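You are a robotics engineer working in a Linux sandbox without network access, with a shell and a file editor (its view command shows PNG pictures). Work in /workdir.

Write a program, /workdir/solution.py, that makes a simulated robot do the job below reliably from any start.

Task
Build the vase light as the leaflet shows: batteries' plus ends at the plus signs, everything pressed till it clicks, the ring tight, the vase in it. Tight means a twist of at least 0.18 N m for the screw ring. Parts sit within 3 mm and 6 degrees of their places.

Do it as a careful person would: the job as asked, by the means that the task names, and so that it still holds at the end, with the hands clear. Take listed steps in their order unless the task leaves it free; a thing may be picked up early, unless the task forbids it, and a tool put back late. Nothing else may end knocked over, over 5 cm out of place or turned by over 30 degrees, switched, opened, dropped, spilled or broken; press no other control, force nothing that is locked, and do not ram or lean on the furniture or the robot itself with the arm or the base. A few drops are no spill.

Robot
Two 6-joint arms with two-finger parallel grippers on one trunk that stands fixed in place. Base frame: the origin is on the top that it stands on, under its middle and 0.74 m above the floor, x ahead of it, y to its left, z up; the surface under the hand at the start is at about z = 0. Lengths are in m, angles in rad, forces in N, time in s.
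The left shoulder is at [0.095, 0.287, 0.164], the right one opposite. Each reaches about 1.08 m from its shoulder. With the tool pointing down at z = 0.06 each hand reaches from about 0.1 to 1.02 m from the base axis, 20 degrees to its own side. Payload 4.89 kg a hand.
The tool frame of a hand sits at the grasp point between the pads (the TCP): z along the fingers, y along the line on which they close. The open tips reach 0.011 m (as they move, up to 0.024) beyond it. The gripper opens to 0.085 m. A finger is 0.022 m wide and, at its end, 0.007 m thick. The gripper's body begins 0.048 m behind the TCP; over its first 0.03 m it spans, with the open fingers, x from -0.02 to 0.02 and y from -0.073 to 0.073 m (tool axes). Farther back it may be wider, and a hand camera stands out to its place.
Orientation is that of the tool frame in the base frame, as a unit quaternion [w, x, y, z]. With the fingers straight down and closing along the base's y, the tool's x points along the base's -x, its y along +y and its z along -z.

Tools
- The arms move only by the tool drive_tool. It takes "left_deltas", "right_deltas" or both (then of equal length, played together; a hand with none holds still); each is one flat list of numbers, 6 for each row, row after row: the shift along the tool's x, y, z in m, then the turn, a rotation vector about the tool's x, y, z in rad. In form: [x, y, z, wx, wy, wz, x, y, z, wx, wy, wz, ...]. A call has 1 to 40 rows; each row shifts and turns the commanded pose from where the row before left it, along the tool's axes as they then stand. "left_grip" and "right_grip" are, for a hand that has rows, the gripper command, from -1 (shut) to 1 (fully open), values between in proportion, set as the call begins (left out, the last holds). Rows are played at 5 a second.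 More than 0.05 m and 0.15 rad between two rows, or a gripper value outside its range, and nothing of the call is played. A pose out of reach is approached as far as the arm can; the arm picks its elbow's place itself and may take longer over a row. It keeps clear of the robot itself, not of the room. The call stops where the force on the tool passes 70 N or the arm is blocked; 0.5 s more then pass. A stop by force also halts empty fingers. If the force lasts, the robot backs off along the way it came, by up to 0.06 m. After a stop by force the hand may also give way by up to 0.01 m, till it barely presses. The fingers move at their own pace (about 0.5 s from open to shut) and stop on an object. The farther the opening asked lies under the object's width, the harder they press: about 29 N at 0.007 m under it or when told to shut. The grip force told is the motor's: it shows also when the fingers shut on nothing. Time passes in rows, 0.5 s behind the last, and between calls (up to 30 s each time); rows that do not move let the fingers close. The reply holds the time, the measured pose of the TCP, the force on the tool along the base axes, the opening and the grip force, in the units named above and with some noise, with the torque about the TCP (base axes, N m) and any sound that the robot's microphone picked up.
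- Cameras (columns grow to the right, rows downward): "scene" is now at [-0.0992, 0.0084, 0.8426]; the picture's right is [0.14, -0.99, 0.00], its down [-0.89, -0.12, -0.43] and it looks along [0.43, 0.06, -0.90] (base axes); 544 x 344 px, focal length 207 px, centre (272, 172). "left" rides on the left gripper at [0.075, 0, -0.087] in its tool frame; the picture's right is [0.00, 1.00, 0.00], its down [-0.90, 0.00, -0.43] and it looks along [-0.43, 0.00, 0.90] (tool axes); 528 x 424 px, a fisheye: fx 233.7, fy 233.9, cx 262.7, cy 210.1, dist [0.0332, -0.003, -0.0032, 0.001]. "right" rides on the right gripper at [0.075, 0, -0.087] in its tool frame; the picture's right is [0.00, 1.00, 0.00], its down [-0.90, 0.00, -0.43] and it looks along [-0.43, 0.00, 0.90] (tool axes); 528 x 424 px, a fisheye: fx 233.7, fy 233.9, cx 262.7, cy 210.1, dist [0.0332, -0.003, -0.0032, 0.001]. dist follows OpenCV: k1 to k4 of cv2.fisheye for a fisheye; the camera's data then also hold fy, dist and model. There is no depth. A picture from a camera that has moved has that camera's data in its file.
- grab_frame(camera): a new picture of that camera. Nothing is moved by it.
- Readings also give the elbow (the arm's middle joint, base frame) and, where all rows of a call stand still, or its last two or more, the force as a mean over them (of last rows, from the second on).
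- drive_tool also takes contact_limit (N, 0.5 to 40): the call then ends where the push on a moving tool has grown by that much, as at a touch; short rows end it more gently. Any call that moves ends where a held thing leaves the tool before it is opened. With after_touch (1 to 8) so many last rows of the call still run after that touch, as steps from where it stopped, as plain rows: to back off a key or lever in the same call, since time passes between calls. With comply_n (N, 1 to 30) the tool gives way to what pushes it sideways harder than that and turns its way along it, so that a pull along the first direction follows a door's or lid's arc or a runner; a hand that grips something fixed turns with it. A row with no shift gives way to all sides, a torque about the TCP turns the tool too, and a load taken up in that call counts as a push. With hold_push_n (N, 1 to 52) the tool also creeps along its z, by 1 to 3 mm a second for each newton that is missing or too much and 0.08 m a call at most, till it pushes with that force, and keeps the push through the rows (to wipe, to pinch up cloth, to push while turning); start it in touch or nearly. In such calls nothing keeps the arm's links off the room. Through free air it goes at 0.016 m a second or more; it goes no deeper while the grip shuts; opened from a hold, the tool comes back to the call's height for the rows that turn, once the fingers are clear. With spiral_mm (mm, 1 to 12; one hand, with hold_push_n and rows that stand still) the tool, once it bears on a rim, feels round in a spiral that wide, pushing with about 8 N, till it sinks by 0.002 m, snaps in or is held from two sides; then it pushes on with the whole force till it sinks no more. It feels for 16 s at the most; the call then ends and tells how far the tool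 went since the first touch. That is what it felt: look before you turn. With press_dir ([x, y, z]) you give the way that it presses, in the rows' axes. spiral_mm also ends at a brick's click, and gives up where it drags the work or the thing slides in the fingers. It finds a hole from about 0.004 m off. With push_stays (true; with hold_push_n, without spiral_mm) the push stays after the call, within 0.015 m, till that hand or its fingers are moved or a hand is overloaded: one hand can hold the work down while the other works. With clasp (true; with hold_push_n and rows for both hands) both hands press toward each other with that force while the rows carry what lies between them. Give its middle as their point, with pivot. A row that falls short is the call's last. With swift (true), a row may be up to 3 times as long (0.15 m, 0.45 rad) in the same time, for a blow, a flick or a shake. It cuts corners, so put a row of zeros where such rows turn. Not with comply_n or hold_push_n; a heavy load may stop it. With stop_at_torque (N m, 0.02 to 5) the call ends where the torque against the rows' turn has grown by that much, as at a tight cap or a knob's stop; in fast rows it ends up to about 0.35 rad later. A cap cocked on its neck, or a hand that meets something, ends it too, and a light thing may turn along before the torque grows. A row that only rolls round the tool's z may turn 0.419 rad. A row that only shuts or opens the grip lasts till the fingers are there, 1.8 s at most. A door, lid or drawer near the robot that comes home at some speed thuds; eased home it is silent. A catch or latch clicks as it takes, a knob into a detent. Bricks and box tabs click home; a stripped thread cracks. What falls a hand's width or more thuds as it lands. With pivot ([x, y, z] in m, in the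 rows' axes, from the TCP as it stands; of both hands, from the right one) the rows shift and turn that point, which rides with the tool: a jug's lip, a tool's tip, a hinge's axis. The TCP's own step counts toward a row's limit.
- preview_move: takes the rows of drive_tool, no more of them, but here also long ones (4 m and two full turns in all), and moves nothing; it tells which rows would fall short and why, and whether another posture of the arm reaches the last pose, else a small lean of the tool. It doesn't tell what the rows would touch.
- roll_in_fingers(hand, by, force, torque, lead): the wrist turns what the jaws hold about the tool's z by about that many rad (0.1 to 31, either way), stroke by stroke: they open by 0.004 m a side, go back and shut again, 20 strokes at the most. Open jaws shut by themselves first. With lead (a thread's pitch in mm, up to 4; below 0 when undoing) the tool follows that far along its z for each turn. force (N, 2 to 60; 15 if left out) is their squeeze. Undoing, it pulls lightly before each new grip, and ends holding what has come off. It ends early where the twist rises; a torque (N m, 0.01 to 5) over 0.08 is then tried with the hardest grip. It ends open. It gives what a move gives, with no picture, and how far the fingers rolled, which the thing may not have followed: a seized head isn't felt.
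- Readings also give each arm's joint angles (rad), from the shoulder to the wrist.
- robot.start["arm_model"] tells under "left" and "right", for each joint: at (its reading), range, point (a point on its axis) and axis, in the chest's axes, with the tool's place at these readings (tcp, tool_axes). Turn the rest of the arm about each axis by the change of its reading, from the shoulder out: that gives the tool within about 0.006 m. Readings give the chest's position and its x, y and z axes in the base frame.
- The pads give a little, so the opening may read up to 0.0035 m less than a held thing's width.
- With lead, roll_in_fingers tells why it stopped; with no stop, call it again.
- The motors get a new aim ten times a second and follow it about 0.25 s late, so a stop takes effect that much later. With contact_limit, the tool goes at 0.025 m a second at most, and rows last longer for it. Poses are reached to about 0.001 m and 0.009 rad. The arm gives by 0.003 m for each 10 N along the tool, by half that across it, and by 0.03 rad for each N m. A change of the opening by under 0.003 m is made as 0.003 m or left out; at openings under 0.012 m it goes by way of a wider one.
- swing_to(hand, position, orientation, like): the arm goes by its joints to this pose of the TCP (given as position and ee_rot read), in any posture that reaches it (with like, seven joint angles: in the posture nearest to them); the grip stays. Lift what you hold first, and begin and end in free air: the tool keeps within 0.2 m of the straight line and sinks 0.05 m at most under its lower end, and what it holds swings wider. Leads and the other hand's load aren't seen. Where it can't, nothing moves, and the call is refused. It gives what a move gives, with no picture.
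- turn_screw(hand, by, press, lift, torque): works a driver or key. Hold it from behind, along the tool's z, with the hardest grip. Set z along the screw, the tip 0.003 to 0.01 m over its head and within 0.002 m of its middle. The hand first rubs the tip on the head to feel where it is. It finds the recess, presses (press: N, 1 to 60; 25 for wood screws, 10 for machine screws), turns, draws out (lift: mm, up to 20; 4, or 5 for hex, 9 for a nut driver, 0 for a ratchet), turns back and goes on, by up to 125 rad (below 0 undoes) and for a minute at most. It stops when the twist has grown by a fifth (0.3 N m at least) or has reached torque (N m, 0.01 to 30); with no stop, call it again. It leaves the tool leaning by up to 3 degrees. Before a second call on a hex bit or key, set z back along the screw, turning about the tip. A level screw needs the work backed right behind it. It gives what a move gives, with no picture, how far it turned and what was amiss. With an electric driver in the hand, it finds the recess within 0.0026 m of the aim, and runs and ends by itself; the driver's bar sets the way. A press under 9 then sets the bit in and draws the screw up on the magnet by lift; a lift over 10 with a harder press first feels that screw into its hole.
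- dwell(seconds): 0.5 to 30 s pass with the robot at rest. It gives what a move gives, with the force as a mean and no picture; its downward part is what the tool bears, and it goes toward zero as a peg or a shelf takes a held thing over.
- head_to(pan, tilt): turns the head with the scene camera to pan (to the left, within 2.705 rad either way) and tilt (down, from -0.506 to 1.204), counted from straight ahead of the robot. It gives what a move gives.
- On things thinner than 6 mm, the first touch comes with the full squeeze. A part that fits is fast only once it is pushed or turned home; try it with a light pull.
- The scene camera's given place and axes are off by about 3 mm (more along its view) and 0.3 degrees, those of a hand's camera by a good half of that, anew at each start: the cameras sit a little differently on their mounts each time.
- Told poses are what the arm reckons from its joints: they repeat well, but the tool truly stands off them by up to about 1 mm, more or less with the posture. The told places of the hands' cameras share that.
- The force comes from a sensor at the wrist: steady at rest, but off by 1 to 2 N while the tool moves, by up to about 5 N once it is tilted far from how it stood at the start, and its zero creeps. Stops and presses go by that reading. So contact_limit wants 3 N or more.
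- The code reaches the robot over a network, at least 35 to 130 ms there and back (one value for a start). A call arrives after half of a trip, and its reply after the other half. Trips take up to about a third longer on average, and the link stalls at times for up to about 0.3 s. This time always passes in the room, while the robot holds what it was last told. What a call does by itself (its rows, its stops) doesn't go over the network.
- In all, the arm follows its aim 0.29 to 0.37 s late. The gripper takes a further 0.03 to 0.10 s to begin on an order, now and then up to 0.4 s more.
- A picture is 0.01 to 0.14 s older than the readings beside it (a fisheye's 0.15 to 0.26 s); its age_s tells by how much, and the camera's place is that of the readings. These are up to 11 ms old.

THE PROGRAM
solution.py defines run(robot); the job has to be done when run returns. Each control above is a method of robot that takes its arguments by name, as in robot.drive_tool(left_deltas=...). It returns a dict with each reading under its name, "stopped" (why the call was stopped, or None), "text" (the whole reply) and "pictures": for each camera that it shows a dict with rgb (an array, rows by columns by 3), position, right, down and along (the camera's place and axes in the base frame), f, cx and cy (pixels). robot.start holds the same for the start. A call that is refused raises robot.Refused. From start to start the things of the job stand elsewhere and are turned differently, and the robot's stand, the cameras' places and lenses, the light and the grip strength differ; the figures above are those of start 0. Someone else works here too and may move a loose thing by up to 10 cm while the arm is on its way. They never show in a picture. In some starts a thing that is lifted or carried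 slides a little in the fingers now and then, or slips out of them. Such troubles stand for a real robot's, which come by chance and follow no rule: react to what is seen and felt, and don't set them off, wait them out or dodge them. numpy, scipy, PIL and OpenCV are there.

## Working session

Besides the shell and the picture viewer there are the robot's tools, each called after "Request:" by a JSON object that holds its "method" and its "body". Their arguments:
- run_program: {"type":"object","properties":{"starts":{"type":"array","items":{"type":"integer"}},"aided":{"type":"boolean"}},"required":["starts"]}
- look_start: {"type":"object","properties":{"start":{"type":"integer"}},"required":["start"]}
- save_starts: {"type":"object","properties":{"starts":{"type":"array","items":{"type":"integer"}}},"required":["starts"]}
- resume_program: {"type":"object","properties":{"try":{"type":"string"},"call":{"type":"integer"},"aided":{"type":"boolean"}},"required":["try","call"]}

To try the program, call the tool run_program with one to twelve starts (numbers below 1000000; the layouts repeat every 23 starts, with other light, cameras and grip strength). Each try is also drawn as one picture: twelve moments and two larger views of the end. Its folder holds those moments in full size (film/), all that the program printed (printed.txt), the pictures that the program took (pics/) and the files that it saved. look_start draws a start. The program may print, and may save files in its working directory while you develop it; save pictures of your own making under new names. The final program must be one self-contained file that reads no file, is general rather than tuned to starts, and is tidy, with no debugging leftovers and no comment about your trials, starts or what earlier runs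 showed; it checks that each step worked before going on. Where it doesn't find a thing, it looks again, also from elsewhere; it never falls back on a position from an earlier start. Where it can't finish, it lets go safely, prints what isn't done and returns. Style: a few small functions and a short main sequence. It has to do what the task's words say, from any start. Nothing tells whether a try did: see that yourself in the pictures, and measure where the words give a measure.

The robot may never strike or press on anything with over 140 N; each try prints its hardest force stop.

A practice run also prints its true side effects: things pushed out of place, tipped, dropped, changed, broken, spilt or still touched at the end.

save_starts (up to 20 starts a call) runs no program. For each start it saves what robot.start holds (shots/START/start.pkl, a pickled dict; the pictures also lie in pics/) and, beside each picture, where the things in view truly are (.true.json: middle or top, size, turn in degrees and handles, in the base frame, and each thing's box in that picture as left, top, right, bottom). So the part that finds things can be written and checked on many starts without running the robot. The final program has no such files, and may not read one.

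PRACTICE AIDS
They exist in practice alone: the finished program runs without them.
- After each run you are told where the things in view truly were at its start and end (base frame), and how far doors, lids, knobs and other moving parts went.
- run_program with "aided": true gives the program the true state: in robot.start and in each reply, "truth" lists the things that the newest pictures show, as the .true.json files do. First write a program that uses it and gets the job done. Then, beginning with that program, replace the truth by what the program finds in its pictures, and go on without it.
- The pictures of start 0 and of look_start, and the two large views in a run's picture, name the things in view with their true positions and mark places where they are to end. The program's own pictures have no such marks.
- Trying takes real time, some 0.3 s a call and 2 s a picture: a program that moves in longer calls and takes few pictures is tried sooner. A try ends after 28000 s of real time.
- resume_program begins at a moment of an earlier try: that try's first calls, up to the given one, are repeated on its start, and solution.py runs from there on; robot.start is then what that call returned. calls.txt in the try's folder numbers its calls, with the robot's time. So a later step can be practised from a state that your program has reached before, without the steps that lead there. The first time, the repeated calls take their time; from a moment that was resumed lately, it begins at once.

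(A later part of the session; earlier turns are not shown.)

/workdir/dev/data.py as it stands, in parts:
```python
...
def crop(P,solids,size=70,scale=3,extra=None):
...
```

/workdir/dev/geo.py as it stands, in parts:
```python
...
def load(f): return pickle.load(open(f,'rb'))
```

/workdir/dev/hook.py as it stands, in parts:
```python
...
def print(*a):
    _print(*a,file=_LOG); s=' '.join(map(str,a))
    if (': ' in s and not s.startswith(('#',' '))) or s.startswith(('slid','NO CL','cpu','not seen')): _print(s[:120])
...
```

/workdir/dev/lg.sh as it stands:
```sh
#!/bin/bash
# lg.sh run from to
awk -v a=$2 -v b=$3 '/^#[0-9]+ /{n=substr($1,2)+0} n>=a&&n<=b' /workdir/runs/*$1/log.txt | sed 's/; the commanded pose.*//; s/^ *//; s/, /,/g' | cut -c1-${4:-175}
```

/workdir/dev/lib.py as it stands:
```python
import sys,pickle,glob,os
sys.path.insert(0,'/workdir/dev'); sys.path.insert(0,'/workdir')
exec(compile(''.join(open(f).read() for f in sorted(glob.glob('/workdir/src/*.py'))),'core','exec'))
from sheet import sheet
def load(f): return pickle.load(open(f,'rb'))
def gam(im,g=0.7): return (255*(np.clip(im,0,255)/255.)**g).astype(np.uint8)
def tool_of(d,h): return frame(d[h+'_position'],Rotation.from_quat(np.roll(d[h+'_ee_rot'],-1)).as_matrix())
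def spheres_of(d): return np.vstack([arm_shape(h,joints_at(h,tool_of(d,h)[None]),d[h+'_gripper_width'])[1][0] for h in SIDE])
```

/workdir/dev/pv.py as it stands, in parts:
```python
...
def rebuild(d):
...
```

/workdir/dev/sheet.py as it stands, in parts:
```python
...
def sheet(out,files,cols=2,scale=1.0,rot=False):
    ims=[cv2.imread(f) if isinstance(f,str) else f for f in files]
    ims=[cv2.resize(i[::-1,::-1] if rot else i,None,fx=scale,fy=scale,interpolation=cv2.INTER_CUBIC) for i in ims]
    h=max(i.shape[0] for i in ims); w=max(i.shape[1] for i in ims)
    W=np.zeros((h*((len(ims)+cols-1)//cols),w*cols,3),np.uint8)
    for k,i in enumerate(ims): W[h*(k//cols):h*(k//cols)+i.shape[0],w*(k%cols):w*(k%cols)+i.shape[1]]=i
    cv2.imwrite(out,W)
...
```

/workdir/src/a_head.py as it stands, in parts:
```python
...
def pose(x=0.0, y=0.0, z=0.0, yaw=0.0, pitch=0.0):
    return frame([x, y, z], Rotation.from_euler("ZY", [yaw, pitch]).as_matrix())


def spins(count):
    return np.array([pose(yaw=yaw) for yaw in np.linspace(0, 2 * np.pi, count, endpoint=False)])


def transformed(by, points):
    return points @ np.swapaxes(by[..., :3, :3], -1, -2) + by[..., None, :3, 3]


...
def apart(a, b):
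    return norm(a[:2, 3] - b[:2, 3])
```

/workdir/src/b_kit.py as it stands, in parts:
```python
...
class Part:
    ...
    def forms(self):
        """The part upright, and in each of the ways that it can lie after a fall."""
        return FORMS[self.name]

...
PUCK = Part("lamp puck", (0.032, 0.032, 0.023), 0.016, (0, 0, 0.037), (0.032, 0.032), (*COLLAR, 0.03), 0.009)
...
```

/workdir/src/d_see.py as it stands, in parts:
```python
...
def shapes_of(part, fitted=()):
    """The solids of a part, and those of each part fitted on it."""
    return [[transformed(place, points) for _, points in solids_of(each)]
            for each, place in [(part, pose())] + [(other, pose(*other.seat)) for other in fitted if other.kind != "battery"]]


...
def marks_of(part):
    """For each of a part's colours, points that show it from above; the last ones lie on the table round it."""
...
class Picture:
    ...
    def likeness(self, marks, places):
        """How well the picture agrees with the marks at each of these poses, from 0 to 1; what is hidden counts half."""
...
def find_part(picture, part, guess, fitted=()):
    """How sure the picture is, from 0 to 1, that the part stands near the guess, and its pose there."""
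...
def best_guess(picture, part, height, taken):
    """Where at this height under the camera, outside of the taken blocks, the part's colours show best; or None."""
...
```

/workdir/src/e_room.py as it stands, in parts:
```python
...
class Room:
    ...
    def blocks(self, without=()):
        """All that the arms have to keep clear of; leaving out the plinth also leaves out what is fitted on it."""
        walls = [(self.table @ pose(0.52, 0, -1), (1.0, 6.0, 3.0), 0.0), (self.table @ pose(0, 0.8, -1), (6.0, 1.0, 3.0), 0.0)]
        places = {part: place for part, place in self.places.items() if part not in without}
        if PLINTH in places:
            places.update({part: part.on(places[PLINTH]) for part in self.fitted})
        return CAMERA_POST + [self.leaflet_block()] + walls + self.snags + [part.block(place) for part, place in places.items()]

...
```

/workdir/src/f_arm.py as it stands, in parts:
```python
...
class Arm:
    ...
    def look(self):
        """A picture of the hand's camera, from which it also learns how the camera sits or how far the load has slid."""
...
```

Request:
{"method": "run_program", "body": {"starts": [231,233,234,235,236,237,238,241], "aided": true}}

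```text
start 231: the program ran to its end; ended at 248 s after 145 calls; force stops 0; side effects: none; picture: runs/032_start231/film.png
truly, at the start (base frame, m): walnut plinth middle [0.231, -0.169, 0.021], turned -40.0 degrees; diffuser cap middle [0.407, -0.24, 0.008], turned -170.0 degrees; orange bud vase middle [0.471, -0.402, 0.058], turned -171.0 degrees; battery middle [0.047, 0.104, 0.015], turned -54.0 degrees; battery middle [0.073, 0.069, 0.015], turned -54.0 degrees; battery cover middle [0.044, -0.232, 0.01], turned -5.0 degrees; lamp puck middle [0.379, -0.161, 0.012], turned -82.0 degrees; screw ring middle [0.277, -0.471, 0.016], turned -165.0 degrees; dimmer knob middle [0.189, 0.034, 0.009], turned 0.0 degrees; leaflet middle [0.505, 0.012, 0.133], turned -37.0 degrees; corner post middle [0.601, -0.552, 0.054], turned -45.0 degrees; corner post middle [0.636, -0.587, 0.054], turned -45.0 degrees; dome nut middle [0.543, -0.602, 0.009], turned -45.0 degrees; corner post middle [0.672, -0.622, 0.054], turned -45.0 degrees; dome nut middle [0.582, -0.641, 0.009], turned -45.0 degrees; post holder middle [0.654, -0.605, 0.012], turned -45.0 degrees
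truly, at the end (base frame, m): walnut plinth middle [0.23, -0.17, 0.021], turned -40.0 degrees; diffuser cap middle [0.407, -0.24, 0.008], turned -170.0 degrees; orange bud vase middle [0.471, -0.402, 0.058], turned -171.0 degrees; battery middle [0.211, -0.138, 0.019], turned -40.0 degrees; battery middle [0.186, -0.118, 0.019], turned -40.0 degrees; battery cover middle [0.093, -0.24, 0.01], turned -84.0 degrees; lamp puck middle [0.379, -0.161, 0.012], turned -82.0 degrees; screw ring middle [0.277, -0.471, 0.016], turned -165.0 degrees; dimmer knob middle [0.189, 0.034, 0.009], turned 0.0 degrees; cell holder middle [0.059, 0.088, 0.006], turned -54.0 degrees
DROP:  battery cover [ 0.13 -0.16  0.2 ]
battery cover: the battery cover is not in the fingers
battery cover: the fingers don't get down beside the battery cover
battery cover: the fingers don't get down beside the battery cover
battery cover: the fingers don't get down beside the battery cover
battery cover: the fingers don't get down beside the battery cover
battery cover: no hand gets at the battery cover
battery cover: no hand gets at the battery cover
battery cover: the fingers don't get down beside the battery cover
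battery cover: the fingers don't get down beside the battery cover
battery cover: no hand gets at the battery cover
battery cover: no hand gets at the battery cover
battery cover: the fingers don't get down beside the battery cover
Not in place: battery cover, lamp puck, diffuser cap, screw ring, dimmer knob, vase
cpu 17.6

start 233: the program ran to its end; ended at 594 s after 351 calls; force stops 0; side effects: none; picture: runs/032_start233/film.png
truly, at the start (base frame, m): walnut plinth middle [0.5, 0.378, 0.021], turned 144.0 degrees; diffuser cap middle [0.405, 0.142, 0.008], turned 142.0 degrees; orange bud vase middle [0.213, 0.16, 0.058], turned 147.0 degrees; battery middle [0.581, 0.548, 0.015], turned -116.0 degrees; battery middle [0.562, 0.508, 0.015], turned -116.0 degrees; battery cover middle [0.32, 0.469, 0.01], turned 126.0 degrees; lamp puck middle [0.313, 0.256, 0.012], turned 126.0 degrees; screw ring middle [0.116, 0.076, 0.016], turned 75.0 degrees; dimmer knob middle [0.404, 0.559, 0.009], turned -18.0 degrees; leaflet middle [0.484, -0.04, 0.133], turned -146.0 degrees; cell holder middle [0.572, 0.529, 0.006], turned -116.0 degrees
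truly, at the end (base frame, m): walnut plinth middle [0.498, 0.379, 0.021], turned 144.0 degrees; diffuser cap middle [0.441, 0.407, 0.049], turned 90.0 degrees; orange bud vase middle [0.442, 0.407, 0.118], turned -160.0 degrees; battery cover middle [0.533, 0.339, 0.037], turned 144.0 degrees; screw ring middle [0.441, 0.407, 0.052], turned 149.0 degrees; dimmer knob middle [0.51, 0.415, 0.039], turned -24.0 degrees; cell holder middle [0.572, 0.529, 0.006], turned -116.0 degrees; leaflet middle [0.484, -0.04, 0.133], turned -146.0 degrees; corner post middle [-0.057, -0.106, 0.054], turned -135.0 degrees; corner post middle [-0.092, -0.141, 0.054], turned -135.0 degrees
DROP:  first battery [0.57 0.36 0.12]
first battery: the first battery is not in the fingers
DROP:  second battery [0.57 0.45 0.19]
second battery: the second battery is not in the fingers
DROP:  lamp puck [0.39 0.38 0.21]
lamp puck: the lamp puck is not in the fingers
form: puck 0->0 0.95 yaw 0 true 0 off 1
DROP:  diffuser cap [0.43 0.34 0.21]
diffuser cap: the diffuser cap is not in the fingers
form: cap 0->2 0.60 yaw 0 true 180 off 1
diffuser cap: it has fallen over
form: cap 2->2 0.61 yaw 0 true 180 off 1
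form: cap 1->1 0.92 yaw 0 true 90 off 1
form: cap 0->0 0.96 yaw 0 true 0 off 1
DROP:  vase [0.21 0.16 0.18]
vase: the vase is not in the fingers
cpu 30.3

start 234: the program ran to its end; ended at 602 s after 335 calls; force stops 0; side effects: none; picture: runs/032_start234/film.png
truly, at the start (base frame, m): walnut plinth middle [0.248, -0.095, 0.021], turned -21.0 degrees; diffuser cap middle [0.414, -0.172, 0.008], turned 26.0 degrees; orange bud vase middle [0.393, -0.352, 0.058], turned 9.0 degrees; battery middle [0.217, 0.249, 0.015], turned -97.0 degrees; battery middle [0.212, 0.205, 0.015], turned -97.0 degrees; lamp puck middle [0.211, 0.053, 0.012], turned -147.0 degrees; screw ring middle [0.05, -0.129, 0.016], turned -169.0 degrees; dimmer knob middle [0.325, 0.402, 0.009], turned -62.0 degrees; leaflet middle [0.634, -0.122, 0.133], turned -99.0 degrees
truly, at the end (base frame, m): walnut plinth middle [0.246, -0.095, 0.021], turned -22.0 degrees; diffuser cap middle [0.307, -0.107, 0.049], turned 62.0 degrees; orange bud vase middle [0.308, -0.107, 0.118], turned -84.0 degrees; battery cover middle [0.202, -0.065, 0.037], turned -22.0 degrees; lamp puck middle [0.308, -0.107, 0.042], turned -94.0 degrees; screw ring middle [0.308, -0.107, 0.052], turned 117.0 degrees; dimmer knob middle [0.244, -0.133, 0.039], turned -113.0 degrees; leaflet middle [0.634, -0.122, 0.133], turned -99.0 degrees
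DROP:  diffuser cap [ 0.41 -0.17  0.1 ]
diffuser cap: the diffuser cap is not in the fingers
form: cap 0->0 0.96 yaw 0 true 0 off 0
DROP:  screw ring [ 0.24 -0.11  0.21]
screw ring: the screw ring is not in the fingers
screw ring: it has fallen over
form: ring 1->1 0.72 yaw 2 true 90 off 1
screw ring: something is in the way under the screw ring
form: ring 0->0 0.56 yaw -0 true 0 off 1
DROP:  vase [ 0.36 -0.13  0.31]
vase: the vase is not in the fingers
vase: it has fallen over
cpu 27.6

start 235: the program ran to its end; ended at 336 s after 179 calls; force stops 0; side effects: none; picture: runs/032_start235/film.png
truly, at the start (base frame, m): walnut plinth middle [0.325, 0.311, 0.021], turned -51.0 degrees; diffuser cap middle [0.316, 0.124, 0.008], turned 101.0 degrees; orange bud vase middle [0.207, -0.108, 0.058], turned 54.0 degrees; battery middle [0.429, 0.559, 0.015], turned -110.0 degrees; battery middle [0.414, 0.517, 0.015], turned -110.0 degrees; battery cover middle [0.242, 0.606, 0.01], turned -4.0 degrees; lamp puck middle [0.114, 0.215, 0.012], turned 172.0 degrees; screw ring middle [0.128, 0.014, 0.016], turned -178.0 degrees; dimmer knob middle [0.277, 0.493, 0.009], turned -161.0 degrees; leaflet middle [0.612, 0.182, 0.133], turned -77.0 degrees; cell holder middle [0.422, 0.539, 0.006], turned -110.0 degrees; corner post middle [0.285, -0.265, 0.054], turned -90.0 degrees
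truly, at the end (base frame, m): walnut plinth middle [0.278, 0.361, 0.021], turned -51.0 degrees; diffuser cap middle [0.316, 0.124, 0.008], turned 101.0 degrees; orange bud vase middle [0.207, -0.108, 0.058], turned 54.0 degrees; battery cover middle [0.254, 0.409, 0.037], turned -51.0 degrees; lamp puck middle [0.181, 0.284, 0.016], turned 126.0 degrees; screw ring middle [0.128, 0.014, 0.016], turned -178.0 degrees; dimmer knob middle [0.277, 0.493, 0.009], turned -161.0 degrees; leaflet middle [0.616, 0.182, 0.133], turned -78.0 degrees; cell holder middle [0.422, 0.539, 0.006], turned -110.0 degrees; corner post middle [0.285, -0.265, 0.054], turned -90.0 degrees; dome nut middle [0.208, -0.26, 0.009], turned -90.0 degrees; corner post middle [0.285, -0.315, 0.054], turned -90.0 degrees
DROP:  lamp puck [0.2  0.3  0.21]
lamp puck: the lamp puck is not in the fingers
lamp puck: it has fallen over
form: puck 2->1 0.54 yaw 106 true 90 off 314
form: puck 1->1 0.54 yaw 0 true 90 off 313
lamp puck: the fingers don't get down beside the lamp puck
lamp puck: no hand gets at the lamp puck
lamp puck: no hand gets at the lamp puck
lamp puck: no hand gets at the lamp puck
lamp puck: no hand gets at the lamp puck
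lamp puck: no hand gets at the lamp puck
lamp puck: no hand gets at the lamp puck
lamp puck: no hand gets at the lamp puck
lamp puck: no hand gets at the lamp puck
lamp puck: no hand gets at the lamp puck
Not in place: lamp puck, diffuser cap, screw ring, dimmer knob, vase
cpu 18.2

start 236: the program ran to its end; ended at 689 s after 361 calls; force stops 0; side effects: none; picture: runs/032_start236/film.png
truly, at the start (base frame, m): walnut plinth middle [0.23, 0.377, 0.021], turned -138.0 degrees; diffuser cap middle [0.058, 0.299, 0.008], turned 121.0 degrees; orange bud vase middle [0.212, 0.018, 0.058], turned -68.0 degrees; battery middle [0.308, 0.66, 0.015], turned -75.0 degrees; battery middle [0.319, 0.617, 0.015], turned -75.0 degrees; battery cover middle [0.112, 0.628, 0.01], turned 14.0 degrees; lamp puck middle [0.244, 0.195, 0.012], turned -107.0 degrees; screw ring middle [0.086, 0.145, 0.016], turned 63.0 degrees; dimmer knob middle [0.171, 0.772, 0.009], turned -83.0 degrees; lantern roof middle [0.41, -0.27, 0.028], turned -90.0 degrees; corner post middle [0.285, -0.265, 0.054], turned -90.0 degrees; corner post middle [0.285, -0.315, 0.054], turned -90.0 degrees; corner post middle [0.285, -0.215, 0.054], turned -90.0 degrees; cell holder middle [0.313, 0.64, 0.006], turned -75.0 degrees; corner post middle [0.285, -0.165, 0.054], turned -90.0 degrees
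truly, at the end (base frame, m): walnut plinth middle [0.266, 0.357, 0.021], turned -136.0 degrees; orange bud vase middle [0.23, 0.304, 0.118], turned -39.0 degrees; battery cover middle [0.312, 0.384, 0.037], turned 44.0 degrees; screw ring middle [0.23, 0.305, 0.052], turned -158.0 degrees; dimmer knob middle [0.233, 0.374, 0.039], turned -41.0 degrees
DROP:  battery cover [0.12 0.72 0.1 ]
battery cover: the battery cover is not in the fingers
DROP:  lamp puck [0.24 0.2  0.15]
lamp puck: the lamp puck is not in the fingers
form: puck 0->0 0.90 yaw 0 true 0 off 0
not seen diffuser cap
form: cap 0->0 0.88 yaw 0 true 0 off 2
form: cap 0->0 0.94 yaw 0 true 0 off 0
DROP:  dimmer knob [0.39 0.4  0.18]
dimmer knob: the dimmer knob is not in the fingers
dimmer knob: it has fallen over
form: knob 1->0 0.81 yaw -0 true 0 off 0
form: knob 0->0 0.81 yaw -0 true 0 off 1
form: knob 0->0 0.93 yaw -0 true 0 off 1
vase: the fingers don't get down beside the vase
cpu 63.4

start 237: the program ran to its end; ended at 1042 s after 573 calls; force stops 0; side effects: none; picture: runs/032_start237/film.png
truly, at the start (base frame, m): walnut plinth middle [0.284, 0.398, 0.021], turned -58.0 degrees; diffuser cap middle [0.414, 0.176, 0.008], turned 105.0 degrees; orange bud vase middle [0.119, -0.05, 0.058], turned -54.0 degrees; battery middle [0.616, 0.537, 0.015], turned -129.0 degrees; battery middle [0.588, 0.503, 0.015], turned -129.0 degrees; battery cover middle [0.531, 0.331, 0.01], turned -31.0 degrees; lamp puck middle [0.276, 0.043, 0.012], turned 179.0 degrees; screw ring middle [0.112, 0.067, 0.016], turned -85.0 degrees; dimmer knob middle [0.41, 0.495, 0.009], turned 143.0 degrees; leaflet middle [0.506, 0.034, 0.133], turned -128.0 degrees; cell holder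 middle [0.603, 0.521, 0.006], turned -129.0 degrees
truly, at the end (base frame, m): walnut plinth middle [0.324, 0.368, 0.021], turned -36.0 degrees; orange bud vase middle [0.381, 0.341, 0.118], turned 75.0 degrees; battery cover middle [0.289, 0.408, 0.037], turned 144.0 degrees; screw ring middle [0.381, 0.341, 0.052], turned -124.0 degrees; dimmer knob middle [0.313, 0.331, 0.039], turned -100.0 degrees; leaflet middle [0.506, 0.034, 0.133], turned -128.0 degrees; cell holder middle [0.603, 0.521, 0.006], turned -129.0 degrees
not seen plinth
first battery: the first battery could not be picked up
DROP:  first battery [0.59 0.5  0.15]
first battery: the first battery is not in the fingers
DROP:  battery cover [0.49 0.29 0.21]
battery cover: the battery cover is not in the fingers
DROP:  lamp puck [0.28 0.04 0.15]
lamp puck: the lamp puck is not in the fingers
lamp puck: it has fallen over
not seen lamp puck
lamp puck: it has fallen over
form: puck 1->1 0.79 yaw 91 true 90 off 1
form: puck 1->1 0.84 yaw -1 true 90 off 1
not seen lamp puck
lamp puck: it has fallen over
form: puck 2->2 0.92 yaw 0 true 180 off 0
form: puck 1->1 0.77 yaw 2 true 90 off 2
form: puck 0->0 0.78 yaw 0 true 0 off 1
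DROP:  screw ring [0.35 0.32 0.18]
screw ring: the screw ring is not in the fingers
screw ring: it has fallen over
form: ring 2->2 0.34 yaw 0 true 33 off 3
screw ring: the fingers don't get down beside the screw ring
form: ring 2->2 0.35 yaw 0 true 33 off 1
screw ring: the fingers don't get down beside the screw ring
form: ring 2->0 0.41 yaw 0 true 34 off 1
form: ring 0->0 0.33 yaw 0 true 34 off 1
form: ring 0->0 0.65 yaw 0 true 0 off 1
DROP:  dimmer knob [0.33 0.37 0.1 ]
dimmer knob: the dimmer knob is not in the fingers
dimmer knob: it has fallen over
form: knob 1->0 0.86 yaw -0 true 0 off 1
form: knob 0->0 0.88 yaw -0 true 0 off 1
form: knob 0->0 0.87 yaw -0 true 0 off 1
cpu 71.1

start 238: the program ran to its end; ended at 550 s after 299 calls; force stops 0; side effects: none; picture: runs/032_start238/film.png
truly, at the start (base frame, m): walnut plinth middle [0.192, -0.048, 0.021], turned 95.0 degrees; diffuser cap middle [0.298, -0.245, 0.008], turned -106.0 degrees; orange bud vase middle [0.3, -0.402, 0.058], turned -179.0 degrees; battery middle [0.336, 0.256, 0.015], turned -93.0 degrees; battery middle [0.334, 0.212, 0.015], turned -93.0 degrees; battery cover middle [0.221, 0.172, 0.01], turned -110.0 degrees; lamp puck middle [0.126, -0.232, 0.012], turned -93.0 degrees; screw ring middle [0.05, -0.172, 0.016], turned -112.0 degrees; dimmer knob middle [0.265, 0.34, 0.009], turned 165.0 degrees; leaflet middle [0.624, -0.115, 0.133], turned -98.0 degrees; cell holder middle [0.335, 0.235, 0.006], turned -93.0 degrees
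truly, at the end (base frame, m): walnut plinth middle [0.191, -0.045, 0.021], turned 94.0 degrees; diffuser cap middle [0.175, 0.015, 0.05], turned -117.0 degrees; orange bud vase middle [0.175, 0.016, 0.118], turned -133.0 degrees; battery cover middle [0.182, -0.098, 0.037], turned -87.0 degrees; screw ring middle [0.175, 0.016, 0.052], turned 5.0 degrees; dimmer knob middle [0.226, -0.031, 0.039], turned 149.0 degrees; cell holder middle [0.335, 0.235, 0.006], turned -93.0 degrees
DROP:  first battery [0.34 0.26 0.11]
first battery: the first battery is not in the fingers
DROP:  lamp puck [ 0.13 -0.23  0.15]
lamp puck: the lamp puck is not in the fingers
form: puck 0->0 0.87 yaw 0 true 0 off 1
DROP:  screw ring [ 0.07 -0.16  0.19]
screw ring: the screw ring is not in the fingers
form: ring 0->0 0.70 yaw 0 true 0 off 1
DROP:  dimmer knob [0.27 0.34 0.14]
dimmer knob: the dimmer knob is not in the fingers
dimmer knob: it has fallen over
form: knob 1->0 0.91 yaw -0 true 0 off 1
form: knob 0->0 0.90 yaw -0 true 0 off 1
DROP:  vase [ 0.3  -0.4   0.22]
vase: the vase is not in the fingers
cpu 32.3

start 241: the program ran to its end; ended at 513 s after 292 calls; force stops 0; side effects: none; picture: runs/032_start241/film.png
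truly, at the start (base frame, m): walnut plinth middle [0.183, -0.095, 0.021], turned 29.0 degrees; diffuser cap middle [0.353, -0.071, 0.008], turned 121.0 degrees; orange bud vase middle [0.356, -0.31, 0.058], turned 142.0 degrees; battery middle [0.357, 0.225, 0.015], turned -86.0 degrees; battery middle [0.36, 0.181, 0.015], turned -86.0 degrees; battery cover middle [0.196, 0.269, 0.01], turned -11.0 degrees; lamp puck middle [0.413, -0.187, 0.012], turned -125.0 degrees; screw ring middle [0.245, -0.477, 0.016], turned -128.0 degrees; dimmer knob middle [0.461, 0.063, 0.009], turned -80.0 degrees; leaflet middle [0.605, -0.226, 0.133], turned -91.0 degrees; cell holder middle [0.358, 0.204, 0.006], turned -86.0 degrees; corner post middle [0.285, -0.665, 0.054], turned -90.0 degrees; lantern roof middle [0.41, -0.77, 0.028], turned -90.0 degrees
truly, at the end (base frame, m): walnut plinth middle [0.182, -0.095, 0.021], turned 28.0 degrees; diffuser cap middle [0.231, -0.056, 0.05], turned 179.0 degrees; orange bud vase middle [0.231, -0.055, 0.118], turned -151.0 degrees; battery cover middle [0.131, -0.109, 0.037], turned -152.0 degrees; screw ring middle [0.231, -0.055, 0.052], turned -86.0 degrees; dimmer knob middle [0.21, -0.121, 0.039], turned -5.0 degrees; cell holder middle [0.359, 0.204, 0.006], turned -86.0 degrees
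DROP:  first battery [0.27 0.11 0.22]
first battery: the first battery is not in the fingers
first battery: the first battery is not in the fingers
first battery: the first battery is not in the fingers
first battery fingertips:  -0.1 False
DROP:  lamp puck [ 0.36 -0.13  0.2 ]
lamp puck: the lamp puck is not in the fingers
form: puck 0->0 0.85 yaw 0 true 0 off 1
DROP:  screw ring [ 0.44 -0.31  0.33]
screw ring: the screw ring is not in the fingers
form: ring 0->0 0.83 yaw 0 true 0 off 0
cpu 25.4
```

```bash
cd /workdir; n=$(grep -B3 "^DROP" runs/032_start231/log.txt | grep -oE "^#[0-9]+" | tail -1 | tr -d '#'); bash dev/lg.sh 032_start231 $n $((n+24)) 150 | grep -v settle; echo; n=$(grep -B3 "^DROP" runs/032_start235/log.txt | grep -oE "^#[0-9]+" | tail -1 | tr -d '#'); bash dev/lg.sh 032_start235 $n $((n+30)) 150 | grep -v settle
```

```text
#60 t108 l travel<home_in<over_seat n3 [0.1259,-0.1575,0.2035] F [-0.5,0.2,-0.1] w 0.0139 28.6
DROP:  battery cover [ 0.13 -0.16  0.2 ]
#61 t110 l travel<home_in<over_seat n3 [0.1669,-0.1021,0.2102] F [0.1,0.4,0.2] w 0.026 0.1 heard: thud
#62 t111 l travel<home_in<over_seat n1 [0.1668,-0.1023,0.2101] F [0.0,0.8,0.3] w 0.0 23.6
battery cover: the battery cover is not in the fingers
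#63 t113 l travel<look_at<search n8 [0.1266,-0.1025,0.3012] F [-0.5,0.5,0.4] w 0.0852 0.1
#64 pic left battery cover ['look_at','search']
moved battery cover ([0.044,-0.232,0.01],-5.0,0) -> ([0.093,-0.24,0.01],-84.0,180)
seen pli(0.1 -0.9 0.2d) kno(-0.5 -1.4) rin(1.1 -5.3) cov+NEW[ 0.09  -0.243  0.   ](2.2 -3.7 0.3d)
#65 t116 r stand_aside<travel<home_in n7 [-0.2846,-0.6824,0.235] F [0.2,0.3,-0.4] w 0.0852 0.1
#66 t120 l travel<home_in<come_over n15 [0.0939,-0.2826,0.183] F [-0.2,0.3,0.4] w 0.0276 0.1
#67 pic left battery cover ['home_in','come_over','take']
seen cov(0.7 -0.3 0.1d) pli(1.0 -1.3 0.5d)
#68 t122 l move<home_in<come_over n5 [0.0928,-0.2413,0.0783] F [-0.3,0.3,0.6] w 0.0276 0.1
#69 pic left battery cover ['home_in','come_over','take']
seen pli(1.2 -1.0 0.5d) cov(1.7 0.6 0.1d)
#70 t124 l move<home_in<come_over n3 [0.0936,-0.2421,0.0781] F [-0.4,0.4,0.7] w 0.0276 0.0
#73 t130 l feel<lower<grasp n12 [0.0941,-0.2413,0.0424] F [-0.1,0.3,1.7] w 0.0276 0.1 stopped in row 11 (left hand): the force on the tool changed by 
#74 t131 l feel<lower<grasp n4 [0.0941,-0.2414,0.0423] F [0.0,-0.2,2.0] w 0.0276 0.1 stopped in row 3 (left hand): the force on the tool changed by as
battery cover: the fingers don't get down beside the battery cover
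#75 t133 l rise<back_off n6 [0.0944,-0.2415,0.2001] F [-0.5,0.3,0.9] w 0.0276 0.0
#76 t134 r stand_aside<travel<home_in n3 [-0.2842,-0.6826,0.235] F [0.2,0.2,-0.3] w 0.0852 0.0
#77 t138 l travel<home_in<come_over n15 [0.0532,-0.2464,0.1816] F [0.1,0.2,0.5] w 0.0437 0.1
#78 pic left battery cover ['home_in','come_over','take']
seen pli(0.1 -1.5 0.4d) cov(-1.0 -1.9 -0.3d)
#79 t141 l move<home_in<come_over n5 [0.0907,-0.2394,0.0769] F [-0.2,0.8,0.6] w 0.0437 0.1
#80 pic left battery cover ['home_in','come_over','take']
seen pli(0.7 -1.5 0.4d) cov(-2.5 -3.7 0.0d)
#81 t143 l move<home_in<come_over n3 [0.0885,-0.2383,0.0767] F [-0.6,0.2,0.4] w 0.0437 0.0

#148 t287 r travel<home_in<over_seat n3 [0.2027,0.2985,0.2089] F [0.1,0.8,0.3] w 0.032 26.1
DROP:  lamp puck [0.2  0.3  0.21]
#149 t289 r travel<home_in<over_seat n4 [0.3106,0.3567,0.2171] F [0.0,0.4,0.5] w 0.0444 0.1 heard: thud
#150 t290 r travel<home_in<over_seat n1 [0.3104,0.3567,0.2172] F [-0.3,0.8,0.9] w 0.0 20.1
lamp puck: the lamp puck is not in the fingers
#151 t292 r travel<look_at<search n7 [0.2767,0.3271,0.3006] F [0.0,1.3,0.4] w 0.0851 0.1
#152 pic right lamp puck ['look_at','search']
moved lamp puck ([0.114,0.215,0.012],172.0,0) -> ([0.181,0.284,0.016],126.0,90)
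seen pli(0.3 0.6 0.0d) cap(0.7 -0.7) kno(-1.1 0.7) rin(-4.3 -5.6)
#153 t296 r travel<look_at<search n11 [0.2767,0.3369,0.3003] F [0.1,0.3,0.6] w 0.0851 0.1
#154 pic right lamp puck ['look_at','search']
seen pli(-0.0 1.0 0.1d) cap(1.7 -1.4) kno(-1.2 0.2)
#155 t298 r travel<look_at<search n4 [0.2984,0.2662,0.3005] F [-0.1,0.9,0.4] w 0.0851 0.1
#156 pic right lamp puck ['look_at','search']
seen pli(0.4 0.7 0.1d) cap(1.1 -1.4) kno(-0.9 0.8) rin(-6.6 -7.0) puc^+NEW[0.484 0.353 0.   ](-122.4 -285.3)!WRONG
lamp puck: it has fallen over
#157 t301 r stand_aside<travel<home_in n7 [0.3555,0.076,0.2314] F [-0.1,0.9,0.8] w 0.0851 0.0
#158 t310 l travel<home_in<come_over n40 [0.5135,0.3549,0.1836] F [-0.3,0.0,0.1] w 0.0449 0.0
#159 t311 l travel<home_in<come_over n2 [0.5135,0.3554,0.1834] F [0.0,0.4,0.2] w 0.0449 0.0
#160 t312 l travel<home_in<come_over n3 [0.5146,0.3611,0.1813] F [-0.3,-0.1,0.2] w 0.0449 0.1
#161 pic left lamp puck ['home_in','come_over','turn_up']
seen kno(-1.0 0.5) puc^(-123.9 -289.1)!WRONG
#162 t315 l travel<home_in<come_over n6 [0.4373,0.3409,0.1763] F [-0.3,0.6,-2.7] w 0.0449 0.1
#163 pic left lamp puck ['home_in','come_over','turn_up']
seen puc^(-123.4 -288.3)!WRONG
#164 t317 l move<home_in<come_over n5 [0.4855,0.3533,0.0841] F [-1.3,0.7,-2.0] w 0.0449 0.1
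#165 pic left lamp puck ['home_in','come_over','turn_up']
form: puck 2->1 0.54 yaw 106 true 90 off 314
#166 t319 l move<home_in<come_over n5 [0.4373,0.3403,0.176] F [-0.4,0.6,-3.0] w 0.0449 0.0
#167 t321 l travel<home_in<come_over n4 [0.4597,0.3515,0.1828] F [-1.0,0.4,-2.0] w 0.0361 0.0
#168 pic left lamp puck ['home_in','come_over','turn_up']
seen puc~(-118.7 -291.1 -21.5d)!WRONG
#169 t323 l move<home_in<come_over n5 [0.4771,0.3575,0.0773] F [-0.8,0.2,-1.1] w 0.0361 0.1
#170 pic left lamp puck ['home_in','come_over','turn_up']
form: puck 1->1 0.54 yaw 0 true 90 off 313
#171 t324 l move<home_in<come_over n3 [0.4576,0.3516,0.0704] F [-0.2,0.4,-1.4] w 0.0361 0.2
#174 t329 l feel<lower<grasp n12 [0.4672,0.354,0.0421] F [-0.8,0.3,-1.7] w 0.0361 0.0 stopped in row 9 (left hand): the force on the tool changed by a
#175 t331 l feel<lower<grasp n5 [0.4697,0.3545,0.0376] F [-0.5,0.2,-1.9] w 0.0361 0.1 stopped in row 4 (left hand): the force on the tool changed by a
lamp puck: the fingers don't get down beside the lamp puck
#176 t333 l rise<back_off n7 [0.4692,0.3539,0.2006] F [-0.4,0.1,-2.2] w 0.0361 0.1
#177 t335 l travel<home_in<come_over n4 [0.4835,0.358,0.1854] F [-0.2,0.2,-0.3] w 0.0361 0.1
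#178 pic left lamp puck ['home_in','come_over','turn_up']
seen puc~(-121.8 -298.4 -22.4d)!WRONG
lamp puck: no hand gets at the lamp puck
```

```bash
cd /workdir/dev; python3 pv.py 032_start231 64 67 69 032_start235 152 156 165
```

```text
64 ['pli v1.00 s0.72 l0.80', 'kno v1.00 s0.72 l0.96', 'rin v1.00 s0.59 l0.79', 'puc v0.40 s0.74 l0.79', 'cap v0.13 s0.05 l0.57'] ['plinth', 'knob', 'ring']
67 ['pli v0.98 s0.61 l0.77', 'cov v1.00 s0.71 l0.91'] ['plinth', 'cover']
69 ['pli v0.77 s0.42 l0.66', 'cov v0.86 s0.50 l0.88'] ['plinth', 'cover']
152 ['pli v1.00 s0.88 l0.94', 'rin v1.00 s0.43 l0.69', 'cap v1.00 s0.96 l0.96', 'kno v1.00 s0.67 l0.89'] ['plinth', 'cap', 'knob', 'ring']
156 ['pli v1.00 s0.88 l0.94', 'rin v0.88 s0.39 l0.61', 'cap v1.00 s0.96 l0.96', 'kno v1.00 s0.70 l0.93'] ['plinth', 'cap', 'knob', 'ring']
165 ['puc v0.77 s0.35 l0.66'] []
```

View /tmp/a.png

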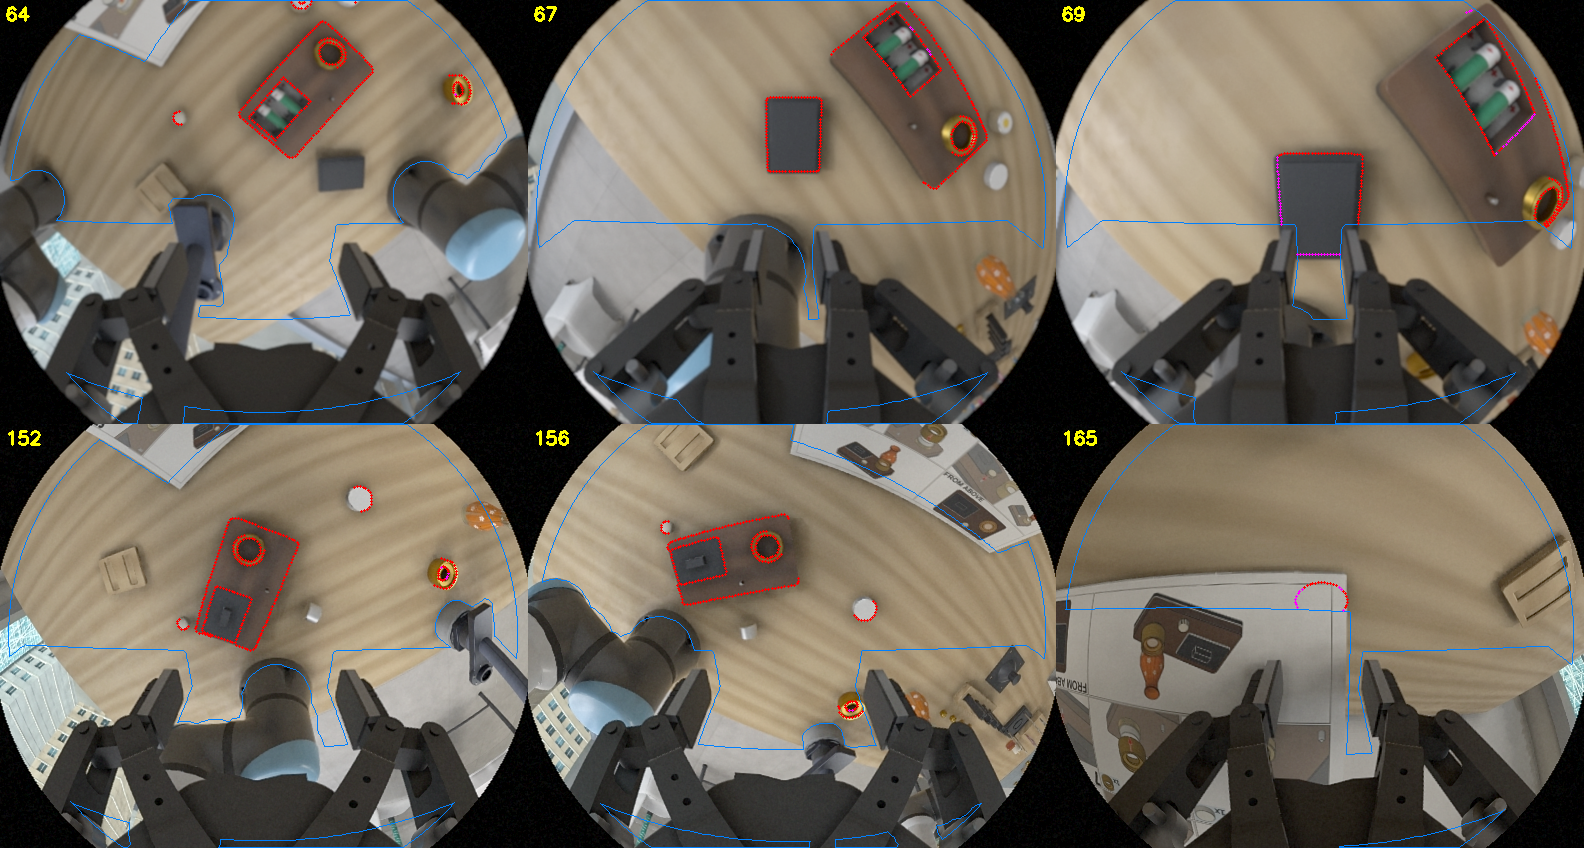

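```bash
cd /workdir/dev; cat > t.py <<'E'
from pv import *
import itertools
ims=[]
fs=[glob.glob(f'/workdir/runs/032_start235/p{n}.pkl')[0] for n in (152,154,156)]
rows=[r for r in pickle.load(open('/tmp/fdat.pkl','rb')) if r[0]=='puck' and r[1]==1]
fs+=[r[2] for r in rows[::4]]
for f in fs:
    d=load(f); room,arm=rebuild(d); P=arm.look(); form=PUCK.forms[1]; t=[t for t in d['truth'] if 'puck' in t['name']][0]; T=pose(*t['centre'][:2])
    g=best_guess(P,form,0,room.blocks(without=PUCK.forms)); s,pl=max([find_part(P,form,T@x) for x in spins(12)],key=sureness)
    print(f[-21:],'guess off',g is not None and round(apart(g,T),3),'sure %.2f'%s,[('%s %.2f'%(m[0],P.likeness([m],pl[None])[0])) for m in marks_of(form)], g is not None and '%.2f'%find_part(P,form,g)[0])
    c=np.array([t['centre']]); size=.08/norm(c[0]-P.camera[:3,3])*234
    ims.append(crop(P,[transformed(pl,p) for p in shapes_of(form)[0]],size,190/size+1e-6))
sheet('/tmp/a.png',ims,10)
E
python3 t.py
```

```text
032_start235/p152.pkl guess off 0.004 sure 0.71 ['grey 0.80', 'wood 0.96'] 0.50
032_start235/p154.pkl guess off 0.001 sure 0.83 ['grey 0.81', 'wood 0.96'] 0.47
032_start235/p156.pkl guess off 0.001 sure 0.76 ['grey 0.77', 'wood 0.96'] 0.76
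030_start305/p079.pkl guess off 0.003 sure 0.77 ['grey 0.85', 'wood 0.96'] 0.72
031_start245/p254.pkl guess off 0.003 sure 0.76 ['grey 0.75', 'wood 0.96'] 0.53
031_start301/p496.pkl guess off 0.121 sure 0.55 ['grey 0.71', 'wood 0.82'] 0.23
031_start302/p286.pkl guess off 0.003 sure 0.83 ['grey 0.87', 'wood 0.96'] 0.83
031_start308/p229.pkl guess off 0.001 sure 0.69 ['grey 0.69', 'wood 0.96'] 0.29
031_start309/p247.pkl guess off 0.001 sure 0.86 ['grey 0.85', 'wood 0.95'] 0.43
031_start311/p193.pkl guess off 0.002 sure 0.84 ['grey 0.83', 'wood 0.96'] 0.80
```

View /tmp/a.png

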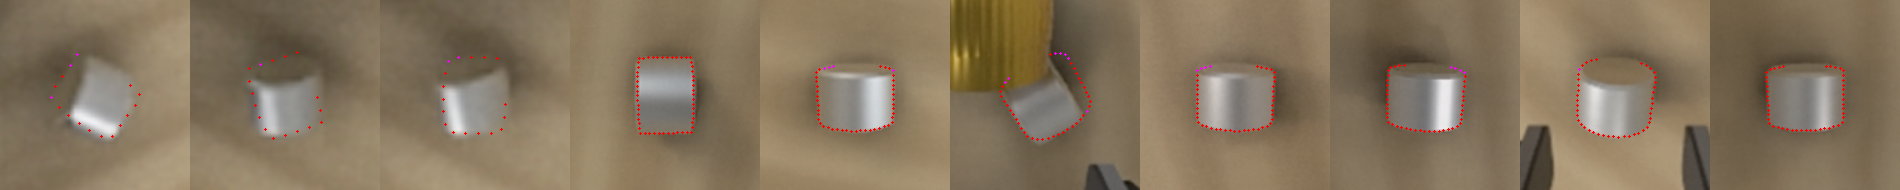

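```bash
cd /workdir; sh() { n=$(grep -B$4 -m1 "$2" runs/032_start$1/log.txt | grep -oE "^#[0-9]+" | head -1 | tr -d '#'); bash dev/lg.sh 032_start$1 $n $((n+$3)) 165 | grep -v "settle<"; echo; }; sh 234 "in the way" 12 7; sh 236 "don't get down" 6 9;  grep -m1 -B62 "could not be picked" runs/032_start237/log.txt | grep -E "^#.*(pic|grasp|shift)|seen|moved" | grep -v settle| sed 's/; the commanded pose.*//; s/^ *//; s/, /,/g' | cut -c1-140 | tail -32
```

```text
#181 t318 r move<turn_up n6 [0.2925,-0.2231,0.1847] F [-0.9,1.4,-1.7] w 0.0541 35.0
#182 t325 l stand_aside<travel<set_down n27 [0.0007,0.7247,0.3605] F [0.5,0.6,-0.2] w 0.0527 0.1
#183 t326 l stand_aside<travel<set_down n3 [0.0017,0.7279,0.3614] F [0.2,0.1,0.0] w 0.0527 0.0
#184 t330 r travel<set_down<turn_up n19 [0.1975,0.1254,0.1299] F [-0.6,-0.5,-0.1] w 0.0541 34.6
#185 t332 r move<set_down<turn_up n6 [0.2768,0.0487,0.062] F [-0.9,0.1,0.0] w 0.0541 34.4
#186 t335 r feel<lower<set_down n16 [0.2772,0.0483,0.0416] F [-0.9,-0.3,0.2] w 0.0541 34.6 stopped in row 9 (right hand): the force on the tool changed by as much as
#187 t336 r feel<lower<set_down n9 [0.2767,0.0483,0.0407] F [-0.8,-0.2,-0.6] w 0.0541 34.0 stopped in row 3 (right hand): the force on the tool changed by as much as
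screw ring: something is in the way under the screw ring
#188 t338 r rise<back_off n6 [0.2763,0.0482,0.1998] F [-0.9,-0.3,-0.6] w 0.0541 34.8
#189 t340 r travel<set_down<put_back n6 [0.1747,0.1007,0.129] F [-0.3,-0.4,-0.2] w 0.0541 34.8
#190 t342 r move<set_down<put_back n6 [0.2701,0.046,0.0606] F [-1.0,0.4,-0.4] w 0.0541 34.7
#191 t344 r feel<lower<set_down n16 [0.2699,0.0471,0.0355] F [-0.9,-0.4,0.7] w 0.0541 34.6 stopped in row 11 (right hand): the force on the tool changed by as much a
#192 t346 r feel<lower<set_down n7 [0.2698,0.0466,0.0355] F [-0.8,-0.2,1.4] w 0.0541 34.4 stopped in row 3 (right hand): the force on the tool changed by as much as 
#193 t347 r release<set_down<put_back n1 [0.271,0.0466,0.0353] F [-1.0,0.0,0.8] w 0.0683 0.1

#331 t640 r move<home_in<come_over n5 [0.1929,0.0523,0.1572] F [-0.5,1.4,0.8] w 0.0467 0.0
#332 pic right vase ['home_in','come_over','take']
seen vas(-0.6 0.3)
#333 t642 r move<home_in<come_over n3 [0.2122,0.0186,0.1571] F [-0.9,1.1,-0.1] w 0.0467 0.0
#336 t648 r feel<lower<grasp n12 [0.2119,0.019,0.1131] F [-0.6,1.6,0.6] w 0.0467 0.2
vase: the fingers don't get down beside the vase
#337 t650 r rise<back_off n5 [0.212,0.019,0.2027] F [-0.4,1.8,0.0] w 0.0467 0.1

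seen kno(-1.0 0.3) pli(1.1 -0.1 -0.4d)
#77 t124 r feel<lower<grasp n12 [0.3693,0.3422,0.057] F [0.4,-0.3,0.1] w 0.0636 0.0
#78 t126 r grasp<take<shift_plinth n1 [0.3694,0.342,0.0569] F [-0.2,-1.3,1.1] w 0.0459 43.8
#79 t127 r shift_plinth<fetch n4 [0.3788,0.3556,0.0568] F [-0.6,-2.2,0.0] w 0.0459 43.2
#80 t128 r release<shift_plinth<fetch n1 [0.3789,0.3556,0.0567] F [0.6,-0.5,0.0] w 0.0636 0.0
#81 t130 r move<release<shift_plinth n6 [0.378,0.3564,0.2069] F [0.5,-0.5,-0.6] w 0.0636 0.1
#82 pic right plinth ['shift_plinth','fetch']
moved walnut plinth ([0.314,0.375,0.021],-41.0,0) -> ([0.32,0.381,0.021],-34.0,0)
seen cov(0.5 -0.2 0.5d) cap(-1.1 -1.4) kno(-0.8 0.1) pli(0.9 -0.2 0.1d)
#84 pic right plinth ['home_in','come_over','take']
seen cov(0.5 -0.5 0.5d) cap(-1.5 -0.7) kno(-1.0 1.1) pli(1.3 -0.4 0.1d)
#86 pic right plinth ['home_in','come_over','take']
seen kno(-0.7 0.2) pli(0.4 -0.6 -0.0d)
#90 t142 r feel<lower<grasp n12 [0.3779,0.3554,0.0587] F [-0.3,-0.6,0.7] w 0.0636 0.0
#91 t144 r grasp<take<shift_plinth n1 [0.3779,0.3551,0.059] F [1.2,-0.2,0.1] w 0.0459 43.9
#92 t145 r shift_plinth<fetch n3 [0.378,0.3551,0.059] F [0.3,-0.8,0.5] w 0.0455 42.8
#93 t146 r release<shift_plinth<fetch n1 [0.378,0.3551,0.0589] F [0.3,-0.6,0.5] w 0.0633 0.0
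#94 t148 r move<release<shift_plinth n6 [0.3766,0.3556,0.2087] F [0.8,-0.6,-0.1] w 0.0633 0.0
#95 pic right plinth ['shift_plinth','fetch']
seen cov(1.0 0.1 0.3d) cap(-1.6 -1.6) kno(-1.1 0.4) pli(0.7 -0.2 -0.0d)
#97 pic right plinth ['home_in','come_over','take']
seen cov(1.4 -0.2 0.2d) cap(-1.7 -1.6) kno(-1.5 0.4) pli(1.4 0.4 -0.0d)
#99 pic right plinth ['home_in','come_over','take']
seen cov(0.3 -0.3 0.2d) cap(-0.8 -1.0) kno(-1.0 -0.1) pli(0.8 0.4 0.1d)
#104 t162 r feel<lower<grasp n12 [0.3789,0.355,0.0556] F [0.4,-0.9,0.1] w 0.0633 0.2
#105 t163 r grasp<take<shift_plinth n1 [0.3789,0.355,0.0561] F [-0.5,-0.1,1.0] w 0.0444 43.6
#106 t165 r shift_plinth<fetch n4 [0.3815,0.341,0.0596] F [-0.5,0.5,-5.8] w 0.0444 43.2
#107 t167 r release<shift_plinth<fetch n1 [0.3819,0.341,0.0594] F [-0.3,-0.6,-0.1] w 0.0633 0.1
#108 t168 r move<release<shift_plinth n6 [0.3806,0.3416,0.2113] F [0.4,-0.3,-0.3] w 0.0633 0.0
#109 pic right plinth ['shift_plinth','fetch']
moved walnut plinth ([0.32,0.38,0.021],-34.0,0) -> ([0.324,0.368,0.021],-35.0,0)
seen cov(0.2 -0.4 0.3d) cap(-0.7 -1.1) kno(-0.8 0.3) puc(-1.2 -1.4) pli(1.3 -0.0 -0.2d)
```

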